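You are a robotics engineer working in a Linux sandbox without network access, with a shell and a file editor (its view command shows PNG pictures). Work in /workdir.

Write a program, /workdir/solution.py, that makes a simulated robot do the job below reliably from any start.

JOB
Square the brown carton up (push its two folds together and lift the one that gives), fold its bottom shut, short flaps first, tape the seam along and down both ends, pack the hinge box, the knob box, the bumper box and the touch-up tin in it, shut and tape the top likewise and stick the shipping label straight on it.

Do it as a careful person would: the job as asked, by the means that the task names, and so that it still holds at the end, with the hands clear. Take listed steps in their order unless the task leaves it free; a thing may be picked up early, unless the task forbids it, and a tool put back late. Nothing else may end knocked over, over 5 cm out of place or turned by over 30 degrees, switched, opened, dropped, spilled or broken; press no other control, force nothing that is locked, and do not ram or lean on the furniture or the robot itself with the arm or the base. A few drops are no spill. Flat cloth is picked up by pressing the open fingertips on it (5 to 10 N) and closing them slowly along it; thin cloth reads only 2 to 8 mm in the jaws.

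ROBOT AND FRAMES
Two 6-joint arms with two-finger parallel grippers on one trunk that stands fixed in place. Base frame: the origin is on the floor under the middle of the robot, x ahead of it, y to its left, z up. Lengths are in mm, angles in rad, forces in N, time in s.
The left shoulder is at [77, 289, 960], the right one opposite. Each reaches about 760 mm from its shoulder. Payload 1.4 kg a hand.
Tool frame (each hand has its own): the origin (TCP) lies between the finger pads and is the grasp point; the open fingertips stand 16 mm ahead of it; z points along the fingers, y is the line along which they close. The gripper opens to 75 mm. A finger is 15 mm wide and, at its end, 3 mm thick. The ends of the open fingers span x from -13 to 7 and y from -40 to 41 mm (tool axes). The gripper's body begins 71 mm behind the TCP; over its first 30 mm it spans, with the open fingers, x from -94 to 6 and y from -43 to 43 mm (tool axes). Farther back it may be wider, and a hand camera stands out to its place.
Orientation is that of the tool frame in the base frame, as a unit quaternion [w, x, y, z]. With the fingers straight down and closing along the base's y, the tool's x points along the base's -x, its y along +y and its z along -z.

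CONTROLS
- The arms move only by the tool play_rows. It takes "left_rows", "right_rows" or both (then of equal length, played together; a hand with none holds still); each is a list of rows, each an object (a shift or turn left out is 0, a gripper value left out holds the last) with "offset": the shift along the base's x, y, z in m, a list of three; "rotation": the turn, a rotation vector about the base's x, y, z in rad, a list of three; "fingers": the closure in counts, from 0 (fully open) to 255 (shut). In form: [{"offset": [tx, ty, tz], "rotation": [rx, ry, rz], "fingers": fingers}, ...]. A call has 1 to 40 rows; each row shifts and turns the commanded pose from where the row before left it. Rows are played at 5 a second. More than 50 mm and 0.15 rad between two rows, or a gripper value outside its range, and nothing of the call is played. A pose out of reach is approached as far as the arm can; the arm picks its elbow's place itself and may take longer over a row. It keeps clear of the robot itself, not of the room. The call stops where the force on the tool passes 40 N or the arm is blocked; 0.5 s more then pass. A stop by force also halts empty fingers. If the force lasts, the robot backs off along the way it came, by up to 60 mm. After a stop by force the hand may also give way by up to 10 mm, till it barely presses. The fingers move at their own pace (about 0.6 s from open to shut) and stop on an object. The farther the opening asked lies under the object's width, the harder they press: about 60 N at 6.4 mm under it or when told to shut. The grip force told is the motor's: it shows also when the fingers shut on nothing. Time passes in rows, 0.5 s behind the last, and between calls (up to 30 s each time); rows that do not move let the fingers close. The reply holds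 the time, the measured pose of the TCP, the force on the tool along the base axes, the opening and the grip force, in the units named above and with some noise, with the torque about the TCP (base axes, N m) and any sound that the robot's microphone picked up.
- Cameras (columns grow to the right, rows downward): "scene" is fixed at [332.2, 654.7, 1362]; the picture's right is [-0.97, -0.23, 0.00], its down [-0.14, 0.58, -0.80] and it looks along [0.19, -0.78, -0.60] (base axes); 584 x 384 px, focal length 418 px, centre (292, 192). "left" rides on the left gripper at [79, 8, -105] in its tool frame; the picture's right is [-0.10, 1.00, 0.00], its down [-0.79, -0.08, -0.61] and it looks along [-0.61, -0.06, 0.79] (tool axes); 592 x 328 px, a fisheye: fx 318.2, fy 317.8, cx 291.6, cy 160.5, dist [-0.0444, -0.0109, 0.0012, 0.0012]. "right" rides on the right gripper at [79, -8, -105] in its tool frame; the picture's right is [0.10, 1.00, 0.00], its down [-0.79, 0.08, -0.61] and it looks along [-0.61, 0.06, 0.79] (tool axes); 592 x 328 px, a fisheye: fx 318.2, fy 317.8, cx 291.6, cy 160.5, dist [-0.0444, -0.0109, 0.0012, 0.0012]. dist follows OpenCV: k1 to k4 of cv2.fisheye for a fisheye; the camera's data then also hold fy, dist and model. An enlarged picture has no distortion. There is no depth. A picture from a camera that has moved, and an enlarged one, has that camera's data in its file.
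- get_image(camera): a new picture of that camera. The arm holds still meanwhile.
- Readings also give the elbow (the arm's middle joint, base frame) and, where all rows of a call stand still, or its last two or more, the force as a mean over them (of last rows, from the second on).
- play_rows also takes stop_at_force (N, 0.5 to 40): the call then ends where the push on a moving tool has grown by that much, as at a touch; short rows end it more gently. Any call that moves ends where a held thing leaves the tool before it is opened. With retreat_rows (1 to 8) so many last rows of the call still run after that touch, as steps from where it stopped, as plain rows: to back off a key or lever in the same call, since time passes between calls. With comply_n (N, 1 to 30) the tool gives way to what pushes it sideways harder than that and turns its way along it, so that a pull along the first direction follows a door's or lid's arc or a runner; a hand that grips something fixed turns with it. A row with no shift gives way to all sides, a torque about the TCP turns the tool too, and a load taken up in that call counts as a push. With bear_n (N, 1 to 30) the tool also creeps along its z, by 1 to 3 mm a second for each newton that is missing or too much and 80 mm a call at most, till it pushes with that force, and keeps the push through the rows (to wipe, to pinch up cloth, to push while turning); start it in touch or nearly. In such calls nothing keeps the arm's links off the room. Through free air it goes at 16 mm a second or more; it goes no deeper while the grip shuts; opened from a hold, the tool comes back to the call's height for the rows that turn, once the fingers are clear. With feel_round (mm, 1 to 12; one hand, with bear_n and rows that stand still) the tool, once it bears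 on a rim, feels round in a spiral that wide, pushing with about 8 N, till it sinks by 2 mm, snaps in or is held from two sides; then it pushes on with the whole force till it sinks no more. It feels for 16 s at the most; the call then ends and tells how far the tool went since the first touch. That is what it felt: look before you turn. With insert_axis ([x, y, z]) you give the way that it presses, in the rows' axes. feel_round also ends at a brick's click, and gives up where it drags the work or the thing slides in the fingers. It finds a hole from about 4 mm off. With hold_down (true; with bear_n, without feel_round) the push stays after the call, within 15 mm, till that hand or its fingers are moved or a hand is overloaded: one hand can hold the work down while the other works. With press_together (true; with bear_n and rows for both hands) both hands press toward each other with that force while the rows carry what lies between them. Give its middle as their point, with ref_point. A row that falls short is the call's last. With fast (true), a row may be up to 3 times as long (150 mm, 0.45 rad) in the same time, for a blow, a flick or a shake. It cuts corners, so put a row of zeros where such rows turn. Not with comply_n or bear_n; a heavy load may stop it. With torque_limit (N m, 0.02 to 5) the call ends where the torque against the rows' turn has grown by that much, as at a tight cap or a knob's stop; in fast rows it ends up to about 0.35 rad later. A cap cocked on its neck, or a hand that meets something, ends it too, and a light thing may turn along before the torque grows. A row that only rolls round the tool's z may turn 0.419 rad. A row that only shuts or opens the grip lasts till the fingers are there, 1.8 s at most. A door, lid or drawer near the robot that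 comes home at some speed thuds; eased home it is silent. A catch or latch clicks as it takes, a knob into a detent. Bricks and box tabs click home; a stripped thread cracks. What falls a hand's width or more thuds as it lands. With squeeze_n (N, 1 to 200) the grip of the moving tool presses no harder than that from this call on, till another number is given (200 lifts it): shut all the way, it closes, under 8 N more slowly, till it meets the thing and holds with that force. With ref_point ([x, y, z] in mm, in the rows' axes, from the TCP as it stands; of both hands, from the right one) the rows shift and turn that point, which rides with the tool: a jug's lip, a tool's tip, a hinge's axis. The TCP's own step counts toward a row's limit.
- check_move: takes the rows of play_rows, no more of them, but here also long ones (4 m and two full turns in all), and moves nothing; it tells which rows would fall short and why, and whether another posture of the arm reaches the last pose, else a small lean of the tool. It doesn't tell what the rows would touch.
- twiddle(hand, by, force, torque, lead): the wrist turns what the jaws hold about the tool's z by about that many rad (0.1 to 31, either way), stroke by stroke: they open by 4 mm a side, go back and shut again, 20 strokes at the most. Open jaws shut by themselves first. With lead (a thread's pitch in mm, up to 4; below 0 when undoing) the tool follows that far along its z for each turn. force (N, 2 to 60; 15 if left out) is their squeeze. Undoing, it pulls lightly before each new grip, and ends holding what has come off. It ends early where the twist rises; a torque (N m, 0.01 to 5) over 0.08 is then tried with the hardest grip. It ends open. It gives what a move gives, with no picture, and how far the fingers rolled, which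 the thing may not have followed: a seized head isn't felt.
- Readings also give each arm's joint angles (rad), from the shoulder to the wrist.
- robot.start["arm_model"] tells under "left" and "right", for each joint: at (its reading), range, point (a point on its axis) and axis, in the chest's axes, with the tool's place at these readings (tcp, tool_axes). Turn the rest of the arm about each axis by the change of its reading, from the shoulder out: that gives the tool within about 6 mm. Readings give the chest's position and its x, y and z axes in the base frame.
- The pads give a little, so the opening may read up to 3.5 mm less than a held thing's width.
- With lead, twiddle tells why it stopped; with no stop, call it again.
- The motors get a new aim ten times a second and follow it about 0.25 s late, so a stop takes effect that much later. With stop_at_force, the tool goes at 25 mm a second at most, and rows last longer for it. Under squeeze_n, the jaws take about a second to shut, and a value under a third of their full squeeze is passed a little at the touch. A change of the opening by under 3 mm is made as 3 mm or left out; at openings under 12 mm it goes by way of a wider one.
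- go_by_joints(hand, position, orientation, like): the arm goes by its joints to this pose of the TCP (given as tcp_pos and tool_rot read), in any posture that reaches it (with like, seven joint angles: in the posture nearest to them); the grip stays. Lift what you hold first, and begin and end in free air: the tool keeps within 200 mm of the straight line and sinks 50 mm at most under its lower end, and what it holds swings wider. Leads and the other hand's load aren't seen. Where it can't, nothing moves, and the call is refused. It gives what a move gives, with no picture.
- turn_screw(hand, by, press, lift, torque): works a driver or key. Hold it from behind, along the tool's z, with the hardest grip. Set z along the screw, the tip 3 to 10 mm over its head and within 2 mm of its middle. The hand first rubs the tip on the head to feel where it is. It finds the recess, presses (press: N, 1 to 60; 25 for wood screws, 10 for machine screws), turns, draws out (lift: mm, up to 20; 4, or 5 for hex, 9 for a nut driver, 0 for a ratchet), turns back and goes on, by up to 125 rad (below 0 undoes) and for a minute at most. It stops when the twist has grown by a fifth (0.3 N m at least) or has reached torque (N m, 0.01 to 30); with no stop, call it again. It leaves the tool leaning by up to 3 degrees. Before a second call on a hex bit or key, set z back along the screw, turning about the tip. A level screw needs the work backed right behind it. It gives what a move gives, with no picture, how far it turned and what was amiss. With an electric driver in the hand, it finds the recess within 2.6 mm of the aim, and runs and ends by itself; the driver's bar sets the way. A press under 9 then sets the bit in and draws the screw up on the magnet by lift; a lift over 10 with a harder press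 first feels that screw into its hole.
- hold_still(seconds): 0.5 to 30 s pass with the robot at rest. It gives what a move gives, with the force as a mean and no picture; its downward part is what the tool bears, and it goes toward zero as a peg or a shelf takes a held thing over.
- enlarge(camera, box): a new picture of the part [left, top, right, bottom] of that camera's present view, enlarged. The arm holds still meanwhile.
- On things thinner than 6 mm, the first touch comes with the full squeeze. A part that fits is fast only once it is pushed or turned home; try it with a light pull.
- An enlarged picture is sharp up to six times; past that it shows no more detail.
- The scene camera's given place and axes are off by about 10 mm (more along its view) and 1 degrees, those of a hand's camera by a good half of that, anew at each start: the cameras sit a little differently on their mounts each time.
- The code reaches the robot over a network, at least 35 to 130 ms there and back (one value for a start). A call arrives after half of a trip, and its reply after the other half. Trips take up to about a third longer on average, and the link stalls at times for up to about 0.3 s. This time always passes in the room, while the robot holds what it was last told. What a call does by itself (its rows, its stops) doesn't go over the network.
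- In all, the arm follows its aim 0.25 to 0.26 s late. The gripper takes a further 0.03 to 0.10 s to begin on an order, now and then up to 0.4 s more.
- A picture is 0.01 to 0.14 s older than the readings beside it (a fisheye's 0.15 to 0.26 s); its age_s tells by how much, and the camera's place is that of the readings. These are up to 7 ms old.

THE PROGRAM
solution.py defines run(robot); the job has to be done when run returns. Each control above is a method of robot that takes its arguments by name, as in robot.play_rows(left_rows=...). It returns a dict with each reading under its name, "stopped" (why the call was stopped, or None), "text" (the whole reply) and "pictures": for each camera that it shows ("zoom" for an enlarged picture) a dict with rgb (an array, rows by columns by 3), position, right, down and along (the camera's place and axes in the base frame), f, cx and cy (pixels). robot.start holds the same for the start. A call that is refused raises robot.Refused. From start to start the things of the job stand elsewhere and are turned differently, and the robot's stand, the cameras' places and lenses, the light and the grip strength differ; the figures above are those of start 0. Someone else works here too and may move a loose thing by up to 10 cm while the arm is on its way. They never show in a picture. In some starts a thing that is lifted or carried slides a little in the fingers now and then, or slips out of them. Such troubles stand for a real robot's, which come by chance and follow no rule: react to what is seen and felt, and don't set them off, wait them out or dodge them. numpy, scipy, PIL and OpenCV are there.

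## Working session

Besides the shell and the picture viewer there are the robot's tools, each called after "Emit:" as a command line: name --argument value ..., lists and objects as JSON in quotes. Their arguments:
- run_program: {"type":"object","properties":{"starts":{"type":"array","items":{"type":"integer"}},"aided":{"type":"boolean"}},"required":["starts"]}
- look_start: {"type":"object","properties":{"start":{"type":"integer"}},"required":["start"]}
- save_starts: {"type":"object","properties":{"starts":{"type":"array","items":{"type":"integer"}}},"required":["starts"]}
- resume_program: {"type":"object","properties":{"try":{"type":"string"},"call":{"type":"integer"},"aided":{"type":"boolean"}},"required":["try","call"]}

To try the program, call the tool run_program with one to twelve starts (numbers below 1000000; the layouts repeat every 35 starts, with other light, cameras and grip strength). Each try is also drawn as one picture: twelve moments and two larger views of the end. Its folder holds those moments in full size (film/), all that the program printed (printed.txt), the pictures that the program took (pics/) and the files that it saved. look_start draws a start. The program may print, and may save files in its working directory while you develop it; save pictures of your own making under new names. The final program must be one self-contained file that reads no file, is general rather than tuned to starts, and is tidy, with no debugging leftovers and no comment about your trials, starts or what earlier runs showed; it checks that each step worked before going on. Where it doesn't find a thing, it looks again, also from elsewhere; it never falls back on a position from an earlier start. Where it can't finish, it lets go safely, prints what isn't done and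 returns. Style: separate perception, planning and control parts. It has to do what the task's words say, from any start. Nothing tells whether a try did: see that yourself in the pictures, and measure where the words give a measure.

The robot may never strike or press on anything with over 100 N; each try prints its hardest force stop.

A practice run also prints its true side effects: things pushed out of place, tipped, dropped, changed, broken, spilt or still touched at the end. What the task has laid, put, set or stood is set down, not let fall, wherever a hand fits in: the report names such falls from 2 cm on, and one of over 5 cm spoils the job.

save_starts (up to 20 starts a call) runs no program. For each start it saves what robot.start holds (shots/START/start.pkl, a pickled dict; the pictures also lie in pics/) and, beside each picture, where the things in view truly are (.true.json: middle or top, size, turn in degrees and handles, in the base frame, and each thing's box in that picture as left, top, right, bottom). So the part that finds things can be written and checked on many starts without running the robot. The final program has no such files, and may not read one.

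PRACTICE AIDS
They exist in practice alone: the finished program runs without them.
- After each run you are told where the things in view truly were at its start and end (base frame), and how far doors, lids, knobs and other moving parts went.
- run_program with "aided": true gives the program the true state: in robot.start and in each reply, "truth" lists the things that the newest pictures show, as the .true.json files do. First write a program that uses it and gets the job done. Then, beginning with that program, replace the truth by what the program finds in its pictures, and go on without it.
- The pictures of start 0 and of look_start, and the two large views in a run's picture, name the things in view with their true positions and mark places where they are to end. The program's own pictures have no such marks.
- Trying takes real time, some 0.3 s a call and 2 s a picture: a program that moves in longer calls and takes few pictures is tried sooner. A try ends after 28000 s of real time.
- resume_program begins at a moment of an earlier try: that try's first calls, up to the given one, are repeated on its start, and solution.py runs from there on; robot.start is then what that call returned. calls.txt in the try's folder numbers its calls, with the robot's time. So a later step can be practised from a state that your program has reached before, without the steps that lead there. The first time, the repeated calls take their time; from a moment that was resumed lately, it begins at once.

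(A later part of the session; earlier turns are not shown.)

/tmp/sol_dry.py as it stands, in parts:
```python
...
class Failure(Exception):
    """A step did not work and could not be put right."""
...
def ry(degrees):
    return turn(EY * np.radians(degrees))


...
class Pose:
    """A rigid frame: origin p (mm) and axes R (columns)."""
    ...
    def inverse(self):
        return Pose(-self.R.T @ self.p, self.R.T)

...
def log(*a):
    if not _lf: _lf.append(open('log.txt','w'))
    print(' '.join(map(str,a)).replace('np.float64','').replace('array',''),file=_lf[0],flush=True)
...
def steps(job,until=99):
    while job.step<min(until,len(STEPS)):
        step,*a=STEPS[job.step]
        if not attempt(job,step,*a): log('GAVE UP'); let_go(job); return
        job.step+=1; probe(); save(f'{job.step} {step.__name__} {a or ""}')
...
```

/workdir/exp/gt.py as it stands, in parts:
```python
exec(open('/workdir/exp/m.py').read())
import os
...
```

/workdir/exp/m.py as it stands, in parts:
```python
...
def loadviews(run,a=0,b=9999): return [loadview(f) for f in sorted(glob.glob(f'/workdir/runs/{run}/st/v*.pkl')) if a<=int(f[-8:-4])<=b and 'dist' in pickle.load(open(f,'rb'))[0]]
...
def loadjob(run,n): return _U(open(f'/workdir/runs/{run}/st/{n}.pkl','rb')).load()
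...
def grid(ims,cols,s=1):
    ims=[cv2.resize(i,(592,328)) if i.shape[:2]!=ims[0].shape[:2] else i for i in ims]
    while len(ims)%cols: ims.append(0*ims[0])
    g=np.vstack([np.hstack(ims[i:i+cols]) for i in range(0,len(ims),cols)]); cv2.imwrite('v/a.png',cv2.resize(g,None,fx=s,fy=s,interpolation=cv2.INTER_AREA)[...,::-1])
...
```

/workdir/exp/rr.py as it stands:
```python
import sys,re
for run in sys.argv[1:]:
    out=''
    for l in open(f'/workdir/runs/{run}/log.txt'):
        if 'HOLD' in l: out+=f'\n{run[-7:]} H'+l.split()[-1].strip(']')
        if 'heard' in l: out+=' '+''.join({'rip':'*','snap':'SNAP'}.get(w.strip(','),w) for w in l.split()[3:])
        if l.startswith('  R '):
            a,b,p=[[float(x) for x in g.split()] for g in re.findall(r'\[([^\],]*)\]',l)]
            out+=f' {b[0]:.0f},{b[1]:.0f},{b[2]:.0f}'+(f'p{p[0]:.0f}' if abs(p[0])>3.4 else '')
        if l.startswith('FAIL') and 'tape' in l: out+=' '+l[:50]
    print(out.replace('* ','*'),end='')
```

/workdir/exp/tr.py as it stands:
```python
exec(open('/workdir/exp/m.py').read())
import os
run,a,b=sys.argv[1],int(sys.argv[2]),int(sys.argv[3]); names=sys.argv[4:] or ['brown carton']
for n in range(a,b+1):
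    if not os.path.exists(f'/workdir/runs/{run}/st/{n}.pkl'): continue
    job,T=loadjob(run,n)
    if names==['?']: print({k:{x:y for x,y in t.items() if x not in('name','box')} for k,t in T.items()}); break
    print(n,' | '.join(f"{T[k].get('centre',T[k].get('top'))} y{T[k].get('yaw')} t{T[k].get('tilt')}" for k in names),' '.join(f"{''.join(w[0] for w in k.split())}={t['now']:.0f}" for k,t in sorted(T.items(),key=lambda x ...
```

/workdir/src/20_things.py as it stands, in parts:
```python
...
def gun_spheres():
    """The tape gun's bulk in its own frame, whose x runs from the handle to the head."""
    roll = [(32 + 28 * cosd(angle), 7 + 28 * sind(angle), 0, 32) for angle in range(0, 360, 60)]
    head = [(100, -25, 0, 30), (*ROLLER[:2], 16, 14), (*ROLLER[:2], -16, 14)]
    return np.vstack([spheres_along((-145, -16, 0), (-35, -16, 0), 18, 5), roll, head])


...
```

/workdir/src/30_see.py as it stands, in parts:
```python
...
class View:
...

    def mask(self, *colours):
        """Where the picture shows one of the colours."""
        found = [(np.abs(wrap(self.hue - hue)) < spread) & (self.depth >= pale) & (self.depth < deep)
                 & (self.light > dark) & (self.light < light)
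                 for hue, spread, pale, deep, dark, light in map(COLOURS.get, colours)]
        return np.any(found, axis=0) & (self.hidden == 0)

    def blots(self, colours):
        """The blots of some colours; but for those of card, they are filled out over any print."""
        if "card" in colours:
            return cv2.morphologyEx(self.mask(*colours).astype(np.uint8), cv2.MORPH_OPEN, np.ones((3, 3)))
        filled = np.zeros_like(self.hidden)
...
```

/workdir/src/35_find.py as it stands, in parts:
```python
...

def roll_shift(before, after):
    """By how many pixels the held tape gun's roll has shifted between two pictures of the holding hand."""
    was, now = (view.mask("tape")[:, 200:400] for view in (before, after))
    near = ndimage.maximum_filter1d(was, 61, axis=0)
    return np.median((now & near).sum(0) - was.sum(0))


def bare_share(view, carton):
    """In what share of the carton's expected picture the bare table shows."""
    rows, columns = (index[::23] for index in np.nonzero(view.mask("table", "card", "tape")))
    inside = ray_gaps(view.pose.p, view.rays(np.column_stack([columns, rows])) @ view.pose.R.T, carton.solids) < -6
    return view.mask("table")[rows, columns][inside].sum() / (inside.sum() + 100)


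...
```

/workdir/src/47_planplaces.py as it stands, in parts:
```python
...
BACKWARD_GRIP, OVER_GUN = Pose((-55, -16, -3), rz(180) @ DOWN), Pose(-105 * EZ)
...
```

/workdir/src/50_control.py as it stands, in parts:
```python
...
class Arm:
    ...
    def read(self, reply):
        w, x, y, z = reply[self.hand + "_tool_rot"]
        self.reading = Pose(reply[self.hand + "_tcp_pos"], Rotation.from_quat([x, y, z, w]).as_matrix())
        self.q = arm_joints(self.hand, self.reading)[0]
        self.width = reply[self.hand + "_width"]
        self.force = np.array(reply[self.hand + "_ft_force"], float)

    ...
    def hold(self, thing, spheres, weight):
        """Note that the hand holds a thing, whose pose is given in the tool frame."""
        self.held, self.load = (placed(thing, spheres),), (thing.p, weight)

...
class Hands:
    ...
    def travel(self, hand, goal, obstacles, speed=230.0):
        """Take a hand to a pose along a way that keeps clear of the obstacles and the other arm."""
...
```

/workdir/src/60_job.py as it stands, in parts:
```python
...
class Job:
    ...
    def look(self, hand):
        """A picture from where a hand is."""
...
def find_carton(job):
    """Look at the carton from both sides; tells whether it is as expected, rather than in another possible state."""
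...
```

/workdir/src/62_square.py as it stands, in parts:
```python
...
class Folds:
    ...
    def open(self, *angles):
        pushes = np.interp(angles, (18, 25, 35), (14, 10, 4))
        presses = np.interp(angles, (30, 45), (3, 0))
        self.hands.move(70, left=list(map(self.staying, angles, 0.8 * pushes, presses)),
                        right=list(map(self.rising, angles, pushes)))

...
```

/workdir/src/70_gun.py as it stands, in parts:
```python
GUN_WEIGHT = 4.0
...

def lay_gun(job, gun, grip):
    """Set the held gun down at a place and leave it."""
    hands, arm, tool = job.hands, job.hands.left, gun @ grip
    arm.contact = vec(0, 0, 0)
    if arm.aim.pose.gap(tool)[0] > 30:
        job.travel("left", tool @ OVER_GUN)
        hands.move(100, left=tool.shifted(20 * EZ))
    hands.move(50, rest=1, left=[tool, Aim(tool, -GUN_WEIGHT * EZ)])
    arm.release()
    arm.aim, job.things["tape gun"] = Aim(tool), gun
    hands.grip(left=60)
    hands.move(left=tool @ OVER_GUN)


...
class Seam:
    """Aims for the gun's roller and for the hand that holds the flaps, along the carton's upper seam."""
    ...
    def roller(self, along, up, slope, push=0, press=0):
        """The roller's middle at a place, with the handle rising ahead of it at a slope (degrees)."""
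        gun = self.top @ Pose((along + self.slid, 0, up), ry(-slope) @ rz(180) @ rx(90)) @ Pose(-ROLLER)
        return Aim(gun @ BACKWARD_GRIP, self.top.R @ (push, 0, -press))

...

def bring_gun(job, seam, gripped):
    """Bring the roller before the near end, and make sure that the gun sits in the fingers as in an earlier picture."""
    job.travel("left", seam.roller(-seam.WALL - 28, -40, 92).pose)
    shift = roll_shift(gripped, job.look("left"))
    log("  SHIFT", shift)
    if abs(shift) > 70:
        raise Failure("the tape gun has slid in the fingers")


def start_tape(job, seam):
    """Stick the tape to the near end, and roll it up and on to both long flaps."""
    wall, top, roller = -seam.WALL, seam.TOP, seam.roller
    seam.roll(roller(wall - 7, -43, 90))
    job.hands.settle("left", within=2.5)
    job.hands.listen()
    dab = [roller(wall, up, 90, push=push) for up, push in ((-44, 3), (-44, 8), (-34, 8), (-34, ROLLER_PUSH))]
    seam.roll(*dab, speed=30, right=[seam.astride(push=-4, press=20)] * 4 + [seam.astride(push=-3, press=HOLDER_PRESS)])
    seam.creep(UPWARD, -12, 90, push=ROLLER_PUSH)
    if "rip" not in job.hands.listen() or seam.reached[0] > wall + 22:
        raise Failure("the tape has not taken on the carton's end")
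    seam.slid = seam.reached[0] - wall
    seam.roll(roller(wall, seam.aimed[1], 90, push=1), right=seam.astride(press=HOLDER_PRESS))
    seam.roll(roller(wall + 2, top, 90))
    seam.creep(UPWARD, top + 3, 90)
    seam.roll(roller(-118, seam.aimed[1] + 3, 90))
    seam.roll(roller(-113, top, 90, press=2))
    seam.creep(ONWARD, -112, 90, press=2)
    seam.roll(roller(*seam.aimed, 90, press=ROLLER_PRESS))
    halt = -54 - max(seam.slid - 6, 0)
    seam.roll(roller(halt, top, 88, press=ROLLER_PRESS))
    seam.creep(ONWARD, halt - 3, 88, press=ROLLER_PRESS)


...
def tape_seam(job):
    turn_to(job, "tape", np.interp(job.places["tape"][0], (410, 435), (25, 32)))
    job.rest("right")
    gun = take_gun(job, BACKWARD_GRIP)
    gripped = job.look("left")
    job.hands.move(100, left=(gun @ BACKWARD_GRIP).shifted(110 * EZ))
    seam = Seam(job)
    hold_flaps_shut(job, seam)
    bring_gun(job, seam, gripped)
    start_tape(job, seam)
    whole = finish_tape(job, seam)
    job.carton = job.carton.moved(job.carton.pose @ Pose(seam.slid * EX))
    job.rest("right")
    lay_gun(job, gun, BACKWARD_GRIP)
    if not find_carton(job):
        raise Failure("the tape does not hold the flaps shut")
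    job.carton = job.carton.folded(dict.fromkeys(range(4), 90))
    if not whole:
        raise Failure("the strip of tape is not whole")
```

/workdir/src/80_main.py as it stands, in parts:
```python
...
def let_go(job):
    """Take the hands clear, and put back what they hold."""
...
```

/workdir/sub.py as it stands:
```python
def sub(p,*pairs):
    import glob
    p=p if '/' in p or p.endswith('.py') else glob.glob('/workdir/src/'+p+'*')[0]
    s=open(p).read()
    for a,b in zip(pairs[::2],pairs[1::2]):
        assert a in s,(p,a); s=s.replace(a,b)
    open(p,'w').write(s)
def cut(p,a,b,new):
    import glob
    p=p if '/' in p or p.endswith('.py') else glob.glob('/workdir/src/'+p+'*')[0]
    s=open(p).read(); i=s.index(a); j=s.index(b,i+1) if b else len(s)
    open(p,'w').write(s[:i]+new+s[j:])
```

```bash
cd /workdir; W=150 ./lg 072_start55 0 999 '==|FAIL|GAVE|ERROR|STOP|SHIFT|HOLD|FC|T#'; python3 exp/rr.py 072_start55; cat > /tmp/a.py <<'E'
exec(open('/workdir/exp/m.py').read())
vs=[v for v in loadviews('072_start55') if v.camera=='left' and loadjob('072_start55',v.n)[0].hands.left.held]
ims=[]
for v in vs:
    im=v.rgb.copy(); cv2.drawContours(im,cv2.findContours(v.mask('tape').astype(np.uint8),cv2.RETR_LIST,cv2.CHAIN_APPROX_NONE)[0],-1,(0,255,255),1); cv2.putText(im,str(v.n),(2,20),0,0.7,(255,255,0),2); ims.append(im); print(v.n,roll_shift(vs[1],v))
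grid(ims,2,0.8)
E
python3 /tmp/a.py
```

```text
 FC [82.5 104.3 37. -0.1 0.8 0. -0. -0.] [2.1 3.5 1.5 3. 7.6 10. 10. 10.] [(0.08), (0.07), (0.15)] 86.07562732706225 [90.8 95.9 90. 92.3]
 FC [82.2 99.4 36.6 -3.9 -0. 0. 5.8 0.] [3.2 7. 1.5 4.1 10. 10. 7.5 10.] [(0.1), (0.08), (0.13)] 82.26545660120448 [52.2 95.9 52.3 92.3]
 FC [79.5 94.8 37.9 -2.1 0. 0. -0. -0.] [1.8 3. 1.4 3.4 10. 10. 10. 10.] [(0.07), (0.11), (0.12)] 84.07126812670558 [52.2 95.9 90. 92.3]
 FC [82.2 99.3 36.5 -3.7 -0.1 0. 6.2 0.] [3.2 7.1 1.5 4.2 10. 10. 7.7 10.] [(0.09), (0.06), (0.13)] 82.44844497177843 [89.9 95.9 52.7 92.3]
 FC [59.2 144.7 55.3 0.8 -0.1 0. -0. 0.] [1.1 1.9 0.8 3.1 10. 10. 10. 10.] [(0.03), (0.09), (0.11)] 86.92102344111305 [89.9 95.9 90. 92.3]
 FC [66.5 137.7 51.9 1.8 6.2 0. 1.1 -0.] [1. 2.7 0.6 2.6 3.8 10. 3.9 10.] [(0.12), (0.06), (0.14)] 87.99885350148051 [58.4 95.9 47.7 92.3]
 FC [60. 127.6 54.3 1.1 6.6 0. -0. 0.] [1.1 4. 0.5 3. 2.2 10. 10. 10.] [(0.12), (0.08), (0.14)] 87.26370611591413 [58.8 95.9 90. 92.3]
 FC [65.9 135.2 53. 1.7 -0.2 0. 3.6 0.] [1.4 3.3 0.9 2.3 10. 10. 4.3 10.] [(0.08), (0.04), (0.15)] 87.84060387937517 [89.8 95.9 50.1 92.3]
ERROR Traceback (most recent call last):Traceback (most recent call last):
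  File "/tmp/a.py", line 5, in <module>
    im=v.rgb.copy(); cv2.drawContours(im,cv2.findContours(v.mask('tape').astype(np.uint8),cv2.RETR_LIST,cv2.CHAIN_APPROX_NONE)[0],-1,(0,255,255),1); cv2.putText(im,str(v.n),(2,20),0,0.7,(255,255,0),2); ims.append(im); print(v.n,roll_shift(vs[1],v))
                                                                                                                                                                                                                                               ~~^^^
IndexError: list index out of range
```

View /workdir/v/a.png

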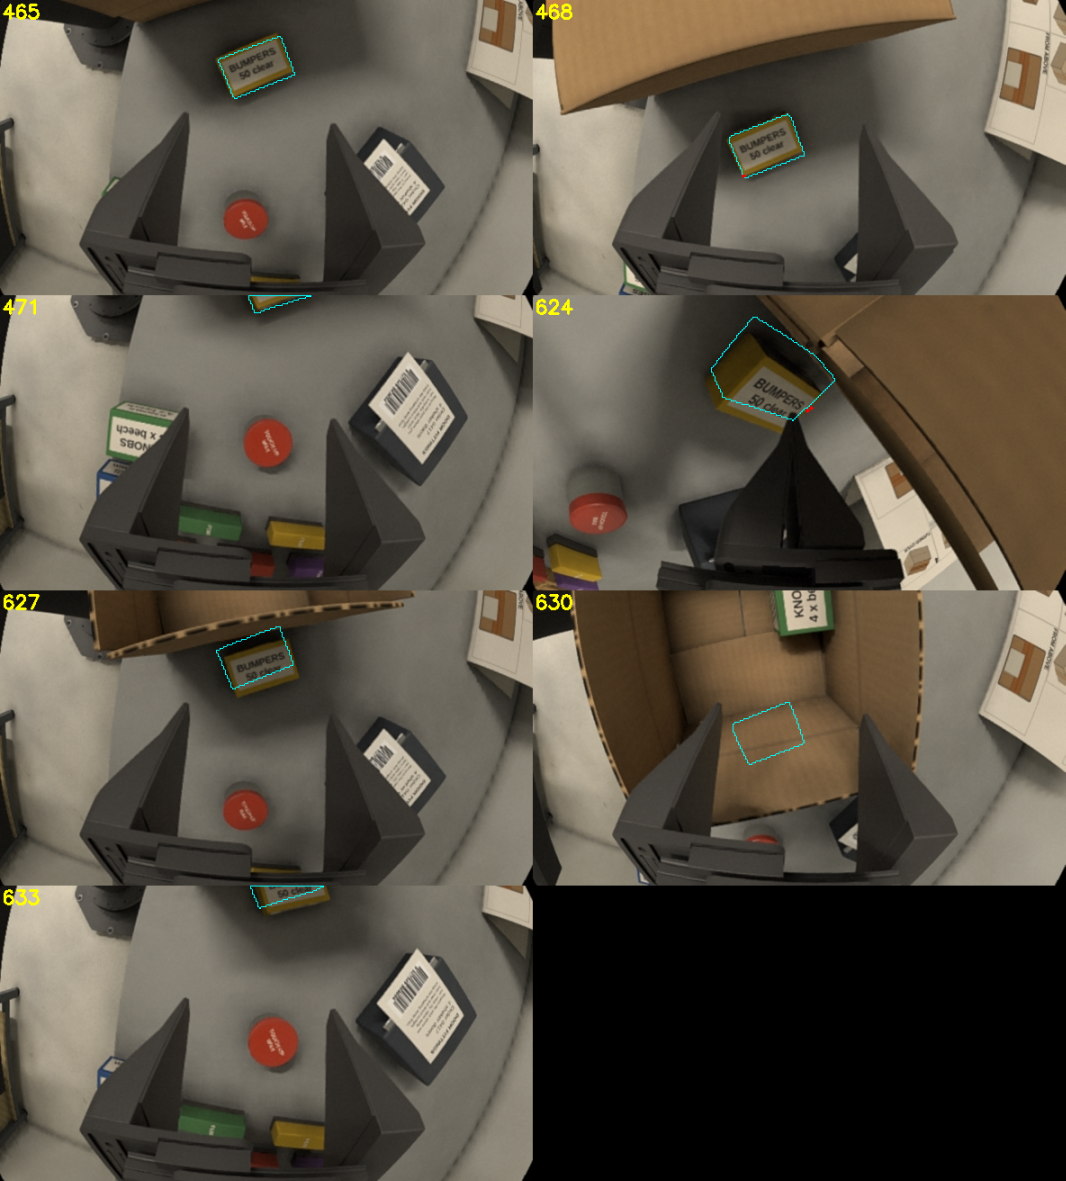

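```bash
cd /workdir && W=150 ./lg 072_start55 329 341 '^#|TEXT'; python3 exp/tr.py 072_start55 330 338 "brown carton" "red tape gun" | cut -c1-130; python3 exp/tr.py 070_start55 335 338 "brown carton" "red tape gun" | cut -c1-130
```

```text
#332 t650.0 l aim [298.4 -18.4 949.5] err [0.8 -2.9 2.8] [-0.4 -0.4 -0.6] P [4.5 -6.9 -6.4] w 21.8 g 35
#333 t652.6 r aim [462.8 61.7 989.] err [1.3 0.2 2.5] [1.1 -0.2 0.5] P [0.1 0.3 -0.9] w 75.0 g 24
#334 t656.8 r aim [289.7 -313.5 1040.3] err [-1.3 -1.5 -1.4] [-0.1 0.3 -0.1] P [0.1 0.3 -0.1] w 75.0 g 9
#335 t663.7 l aim [384.2 512.8 871.] err [7.5 5.2 5.3] [0.5 -1.6 0.1] P [-0.6 -0.4 -2.1] w 21.8 g 12
#336 t665.6 l aim [384.2 512.8 786.] err [10.4 -7.5 11.7] [-3.2 -4.1 0.] P [-0.5 2.2 -7.] w 21.8 g 16
#337 t667.2 l aim [384.2 512.8 766.] err [12.7 -5.9 11.4] [-3. -4.9 -0.3] P [-0.6 2.1 -10.4] w 21.8 g 26
#338 t668.4 l aim [384.2 512.8 766.] err [0.3 -4.1 -2.9] [-1.7 -1.3 -0.3] P [-1. 0.8 0.4] w 59.8 g 12
#339 t670.2 l aim [384.2 512.8 871.] err [1.4 -4.2 -0.8] [-1.8 -0.9 0.5] P [-0.6 0.7 -0.8] w 59.8 g 17
#340 t674.4 l aim [205.6 488.8 1052.3] err [-1.9 -1. -1.9] [-0.4 0.1 0.1] P [0.2 0. 0.1] w 74.9 g 8
#341 t679.6 l aim [390.8 155.5 983.6] err [1.1 -1.1 2.9] [-0.4 -0.2 0.1] P [0.7 -0.2 -1.2] w 74.9 g 14
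331 [382.0, 125.0, 876.0] y-154.0 t90 | [264.0, -71.0, 1033.0] y-65.0 t111 bbf=90 fbf=54 lbf=99 rbf=96 btf=-0 ftf=2 ltf=0 rtf=0 bw
332 [382.0, 125.0, 876.0] y-154.0 t90 | [263.0, -72.0, 1095.0] y-65.0 t111 bbf=90 fbf=54 lbf=99 rbf=96 btf=-0 ftf=2 ltf=0 rtf=0 bw
333 [382.0, 125.0, 876.0] y-154.0 t90 | [263.0, -72.0, 1094.0] y-65.0 t111 bbf=53 fbf=53 lbf=99 rbf=96 btf=-0 ftf=2 ltf=0 rtf=0 bw
334 [382.0, 125.0, 876.0] y-154.0 t90 | [263.0, -72.0, 1094.0] y-65.0 t111 bbf=53 fbf=53 lbf=99 rbf=96 btf=-0 ftf=2 ltf=0 rtf=0 bw
335 [388.0, 218.0, 864.0] y-106.0 t90 | [457.0, 504.0, 858.0] y-29.0 t10 bbf=52 fbf=51 lbf=97 rbf=94 btf=-0 ftf=2 ltf=0 rtf=0 bw=9
336 [388.0, 219.0, 864.0] y-174.0 t90 | [461.0, 489.0, 783.0] y-30.0 t6 bbf=52 fbf=51 lbf=97 rbf=94 btf=-0 ftf=2 ltf=0 rtf=0 bw=90
337 [388.0, 219.0, 864.0] y-174.0 t90 | [464.0, 489.0, 769.0] y-30.0 t0 bbf=52 fbf=51 lbf=97 rbf=94 btf=-0 ftf=2 ltf=0 rtf=0 bw=90
338 [388.0, 219.0, 864.0] y-174.0 t90 | [464.0, 489.0, 769.0] y-30.0 t0 bbf=52 fbf=51 lbf=97 rbf=94 btf=-0 ftf=2 ltf=0 rtf=0 bw=90
335 [391.0, 111.0, 876.0] y-146.0 t90 | [279.0, -66.0, 1057.0] y-56.0 t111 bbf=90 fbf=52 lbf=99 rbf=96 btf=-0 ftf=2 ltf=0 rtf=0 bw
336 [391.0, 111.0, 876.0] y-146.0 t90 | [279.0, -66.0, 1118.0] y-56.0 t112 bbf=90 fbf=51 lbf=99 rbf=96 btf=-0 ftf=2 ltf=0 rtf=0 bw
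337 [386.0, 114.0, 876.0] y-145.0 t90 | [279.0, -66.0, 1118.0] y-56.0 t112 bbf=53 fbf=46 lbf=99 rbf=96 btf=-0 ftf=2 ltf=0 rtf=0 bw
338 [386.0, 114.0, 876.0] y-145.0 t90 | [279.0, -66.0, 1117.0] y-56.0 t111 bbf=53 fbf=46 lbf=99 rbf=96 btf=-0 ftf=2 ltf=0 rtf=0 bw
```

```bash
cd /workdir && cat > /tmp/ed.py <<'E'
from sub import *
cut('70','def bring_gun','def start_tape','')
sub('70','''def lay_gun(''','''def check_gun(job, gripped):
    """Make sure that the gun sits in the fingers as it did in an earlier picture; if not, allow for its sag."""
    shift = roll_shift(gripped, job.look("left"))
    log("  SHIFT", shift)
    if abs(shift) > 70:
        job.hands.left.hold(Pose(R=ry(shift / 2.8)) @ BACKWARD_GRIP.inverse(), gun_spheres(), GUN_WEIGHT)
        raise Failure("the tape gun has slid in the fingers")


def lay_gun(''','''    seam = Seam(job)
''','''    check_gun(job, gripped)
    seam = Seam(job)
''','''    bring_gun(job, seam, gripped)
''','''    job.travel("left", seam.roller(-seam.WALL - 28, -40, 92).pose)
    check_gun(job, gripped)
''')
E
PYTHONPATH=. python3 /tmp/ed.py
cat > exp/e41.py <<'E'
def main(robot,job,H):
    job.look('left'); H.left.hold(Pose(R=ry(-20)) @ BACKWARD_GRIP.inverse(), gun_spheres(), GUN_WEIGHT); let_go(job); find_carton(job); steps(job,13)
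E
NODRY=1 ./mk e41 070_start55 329
```

```text
(no output)
```

Emit:
resume_program --try "070_start55" --call 329 --aided true

```text
start 55: the program ran to its end; ended at 975 s after 160 calls; force stops 0; side effects: none; picture: runs/073_start55/film.png
truly, at the start (base frame, mm): brown carton middle [372.0, 197.0, 742.0], turned -80.0 degrees; hinge box middle [393.0, -162.0, 762.0], turned 168.0 degrees; brown carton inside top [328.0, 190.0, 828.0], turned -80.0 degrees; knob box middle [392.0, -357.0, 765.0], turned 179.0 degrees; bumper box middle [603.0, -41.0, 754.0], turned 100.0 degrees; touch-up tin middle [603.0, 62.0, 758.0], turned -29.0 degrees; shipping label middle [641.0, -207.0, 815.0], turned -98.0 degrees; brown carton back bottom flap middle [308.0, 14.0, 752.0], turned to 0.0 degrees (shut 90.0, open 0.0); brown carton back wall middle [401.0, 30.0, 752.0], turned to 178.0 degrees (shut 90.0, open 0.0); brown carton front bottom flap middle [280.0, 182.0, 742.0], turned to 0.0 degrees (shut 90.0, open 0.0); brown carton left bottom flap middle [278.0, 217.0, 749.0], turned to 0.0 degrees (shut 90.0, open 0.0); brown carton left wall middle [366.0, 232.0, 749.0], turned to 2.0 degrees (shut 90.0, open 0.0); brown carton back top flap middle [493.0, 46.0, 752.0], turned to 0.0 degrees (shut 90.0, open 0.0); brown carton left top flap middle [455.0, 247.0, 749.0], turned to 0.0 degrees (shut 90.0, open 0.0); brown carton front top flap middle [465.0, 213.0, 742.0], turned to 0.0 degrees (shut 90.0, open 0.0); green profile block middle [420.0, -450.0, 761.0], turned -90.0 degrees
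truly, at the end (base frame, mm): brown carton middle [491.0, 36.0, 792.0], turned -90.0 degrees; hinge box middle [318.0, -288.0, 762.0], turned -150.0 degrees; knob box middle [392.0, -357.0, 765.0], turned 179.0 degrees; bumper box middle [481.0, -272.0, 754.0], turned 53.0 degrees; touch-up tin middle [329.0, -428.0, 758.0], turned -55.0 degrees; shipping label middle [641.0, -207.0, 815.0], turned -98.0 degrees; brown carton left top flap middle [404.0, 156.0, 882.0], turned to 0.3 degrees (shut 90.0, open 0.0); brown carton right top flap middle [403.0, -88.0, 882.0], turned to 0.0 degrees (shut 90.0, open 0.0); brown carton left wall middle [404.0, 156.0, 792.0], turned to 88.3 degrees (shut 90.0, open 0.0); brown carton right wall middle [403.0, -88.0, 792.0], turned to 88.3 degrees (shut 90.0, open 0.0); brown carton back top flap middle [318.0, 32.0, 886.0], turned to 0.7 degrees (shut 90.0, open 0.0); brown carton front top flap middle [490.0, 36.0, 886.0], turned to 0.5 degrees (shut 90.0, open 0.0); brown carton left bottom flap middle [405.0, 113.0, 749.0], turned to 95.0 degrees (shut 90.0, open 0.0); brown carton back wall middle [317.0, 32.0, 792.0], turned to 91.7 degrees (shut 90.0, open 0.0); brown carton right bottom flap middle [402.0, -44.0, 747.0], turned to 92.4 degrees (shut 90.0, open 0.0); brown carton back bottom flap middle [360.0, 32.0, 742.0], turned to 90.3 degrees (shut 90.0, open 0.0)
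truly, parts that move: brown carton back bottom flap turns from 90 (shut) to 0 (open) degrees: 0 at the start, 0 to 90.5 on the way, 90.3 at the end; brown carton back wall turns from 90 (shut) to 0 (open) degrees: 178 at the start, 91.7 to 178 on the way, 91.7 at the end; brown carton front bottom flap turns from 90 (shut) to 0 (open) degrees: 0 at the start, 0 to 90.6 on the way, 90.4 at the end; brown carton left bottom flap turns from 90 (shut) to 0 (open) degrees: 0 at the start, 0 to 98.7 on the way, 95 at the end; brown carton left wall turns from 90 (shut) to 0 (open) degrees: 2 at the start, 2 to 88.3 on the way, 88.3 at the end; brown carton back top flap turns from 90 (shut) to 0 (open) degrees: 0 at the start, -0.4 to 0.8 on the way, 0.7 at the end; brown carton left top flap turns from 90 (shut) to 0 (open) degrees: 0 at the start, 0 to 0.3 on the way, 0.3 at the end; brown carton front top flap turns from 90 (shut) to 0 (open) degrees: 0 at the start, 0 to 2.1 on the way, 0.5 at the end
```

```bash
cd /workdir; W=150 ./lg 073_start55 0 999 '==|FAIL|GAVE|ERROR|STOP|SHIFT|HOLD|T#'; python3 exp/rr.py 073_start55; sed -i 's/072/073/g' /tmp/a.py; rm v/a.png; python3 /tmp/a.py
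```

```text
 SHIFT 0.0
 HOLD [47.5 4.3 0.5]
 SHIFT 0.0
 T#417 BBF=90 FBF=90 LBF=99 RBF=96 BTF=1 FTF=1 BW=92 LW=88 RW=88 C=[374.0, 124.0, 876.0] yaw -151.0 tilt 90
== 9 tape_seam @417 t830.7
 T#418 BBF=90 FBF=90 LBF=99 RBF=96 BTF=1 RTF=0 BW=92 LW=88 RW=88 C=[374.0, 124.0, 876.0] yaw -151.0 tilt 90
== 10 gather_goods @418 t838.8
 T#454 BBF=90 FBF=90 LBF=98 RBF=96 LTF=0 RTF=0 BW=92 LW=88 RW=88 C=[324.0, 55.0, 876.0] yaw -91.0 tilt 90
== 11 turn_to ['turn', 90] @454 t910.3
 T#471 BBF=90 FBF=90 LBF=97 BTF=1 FTF=0 LTF=0 RTF=0 BW=92 LW=88 RW=88 C=[418.0, 54.0, 915.0] yaw -89.0 tilt 180
== 12 roll_over [(0, 0, 0), 35, 828.7] @471 t943.2
 T#489 BBF=90 LBF=95 RBF=92 BTF=1 FTF=0 LTF=0 RTF=0 BW=92 LW=88 RW=88 C=[491.0, 36.0, 792.0] yaw -90.0 tilt 90
== 13 roll_over [(-22, 0, 25), 30, 792.55] @489 t975.1

start55 H0.5 -143,7,-52 *-131,3,-37p8 *-130,1,-21p8 -130,2,-18p8 -130,2,-15p8 -135,1,-15 -134,-3,17 *-120,-6,26 -117,-11,27 -118,-11,26 -112,-12,26 -113,-13,28 *-57,-11,27 -57,-11,28 ****83,1,15 *104,1,15 107,2,15 110,3,15 *146,1,-4 145,3,-12 *144,5,-14p-7 *141,6,-23p-6 141,6,-32p-6 *141,5,-37p-6 141,5,-41p-6 139,5,-42 139,6,-74 156,-1,-54p-5 188,1,-61 SNAP331 0.0
359 0.0
362 0.0
371 0.0
```

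View /workdir/v/a.png

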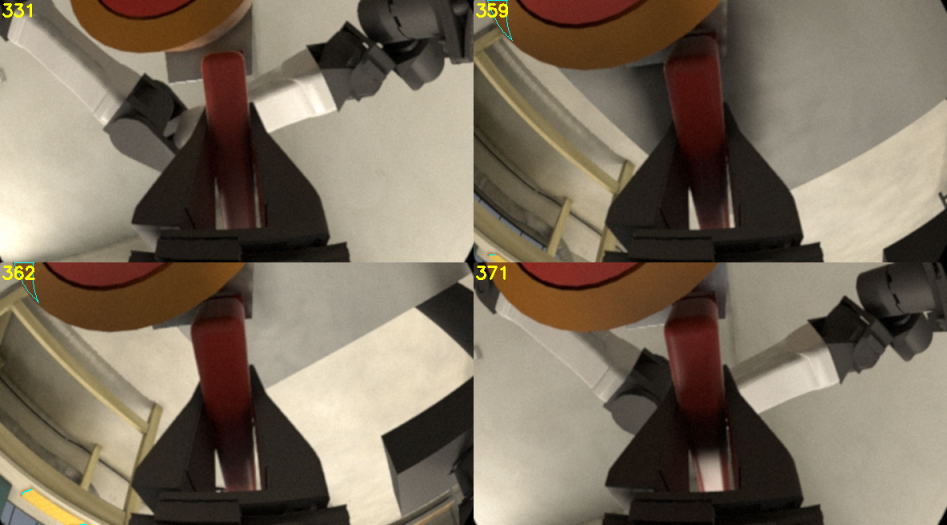

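```bash
cd /workdir && cat > /tmp/ed.py <<'E'
from sub import *
sub('30','''    def mask(self, *colours):
        """Where the picture shows one of the colours."""
''','''    def coloured(self, *colours):
        """Where the picture has one of the colours."""
''','''        return np.any(found, axis=0) & (self.hidden == 0)
''','''        return np.any(found, axis=0)

    def mask(self, *colours):
        """Where one of the colours shows, but for the hands and what they hold."""
        return self.coloured(*colours) & (self.hidden == 0)
''')
cut('35','def roll_shift','def bare_share','''def roll_shift(before, after):
    """By how many pixels the rim of the held tape gun's roll has shifted between two pictures of the holding hand."""
    was, now = (ndimage.median_filter(view.coloured("tape", "red", "dark")[:150, 100:200], 5).argmin(0)
                for view in (before, after))
    return np.median(np.abs(now - was))


''')
E
PYTHONPATH=. python3 /tmp/ed.py; cat >> /tmp/a.py <<'E'
for v in vs:
    m=v.coloured('tape')[:150,80:240]; m=cv2.morphologyEx(m.astype(np.uint8),cv2.MORPH_OPEN,np.ones((9,9)))
    print(v.n,(150-m[::-1].argmax(0))[::16], v.depth[45:100:5,170].round(2), v.hue[45:100:5,170].round())
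E
python3 /tmp/a.py
```

```text
331 31.0
359 0.0
362 2.0
371 2.0
331 [150  21  42  53  60  63  65  64  62  58] [1.01 1.09 0.98 1.14 0.32 0.03 0.03 0.04 0.03 0.06 0.07] [62. 64. 62. 65. 48. 27. 41. 36. 35. 48. 47.]
359 [73 79 83 85 85 84 82 77 73 66] [0.78 0.84 0.81 0.82 0.78 0.76 0.77 0.76 0.19 0.01 0.02] [ 60.  61.  61.  62.  61.  61.  59.  61.  45.  66. 306.]
362 [73 78 83 84 84 83 81 77 72 64] [0.8  0.78 0.81 0.81 0.76 0.8  0.8  0.8  0.08 0.05 0.05] [61. 60. 60. 62. 59. 62. 62. 61. 55. 63. 56.]
371 [73 79 83 85 85 83 79 71 52 43] [0.66 0.66 0.67 0.65 0.63 0.64 0.64 0.61 0.12 0.07 0.08] [52. 52. 53. 53. 52. 52. 52. 50. 31. 24. 18.]
```

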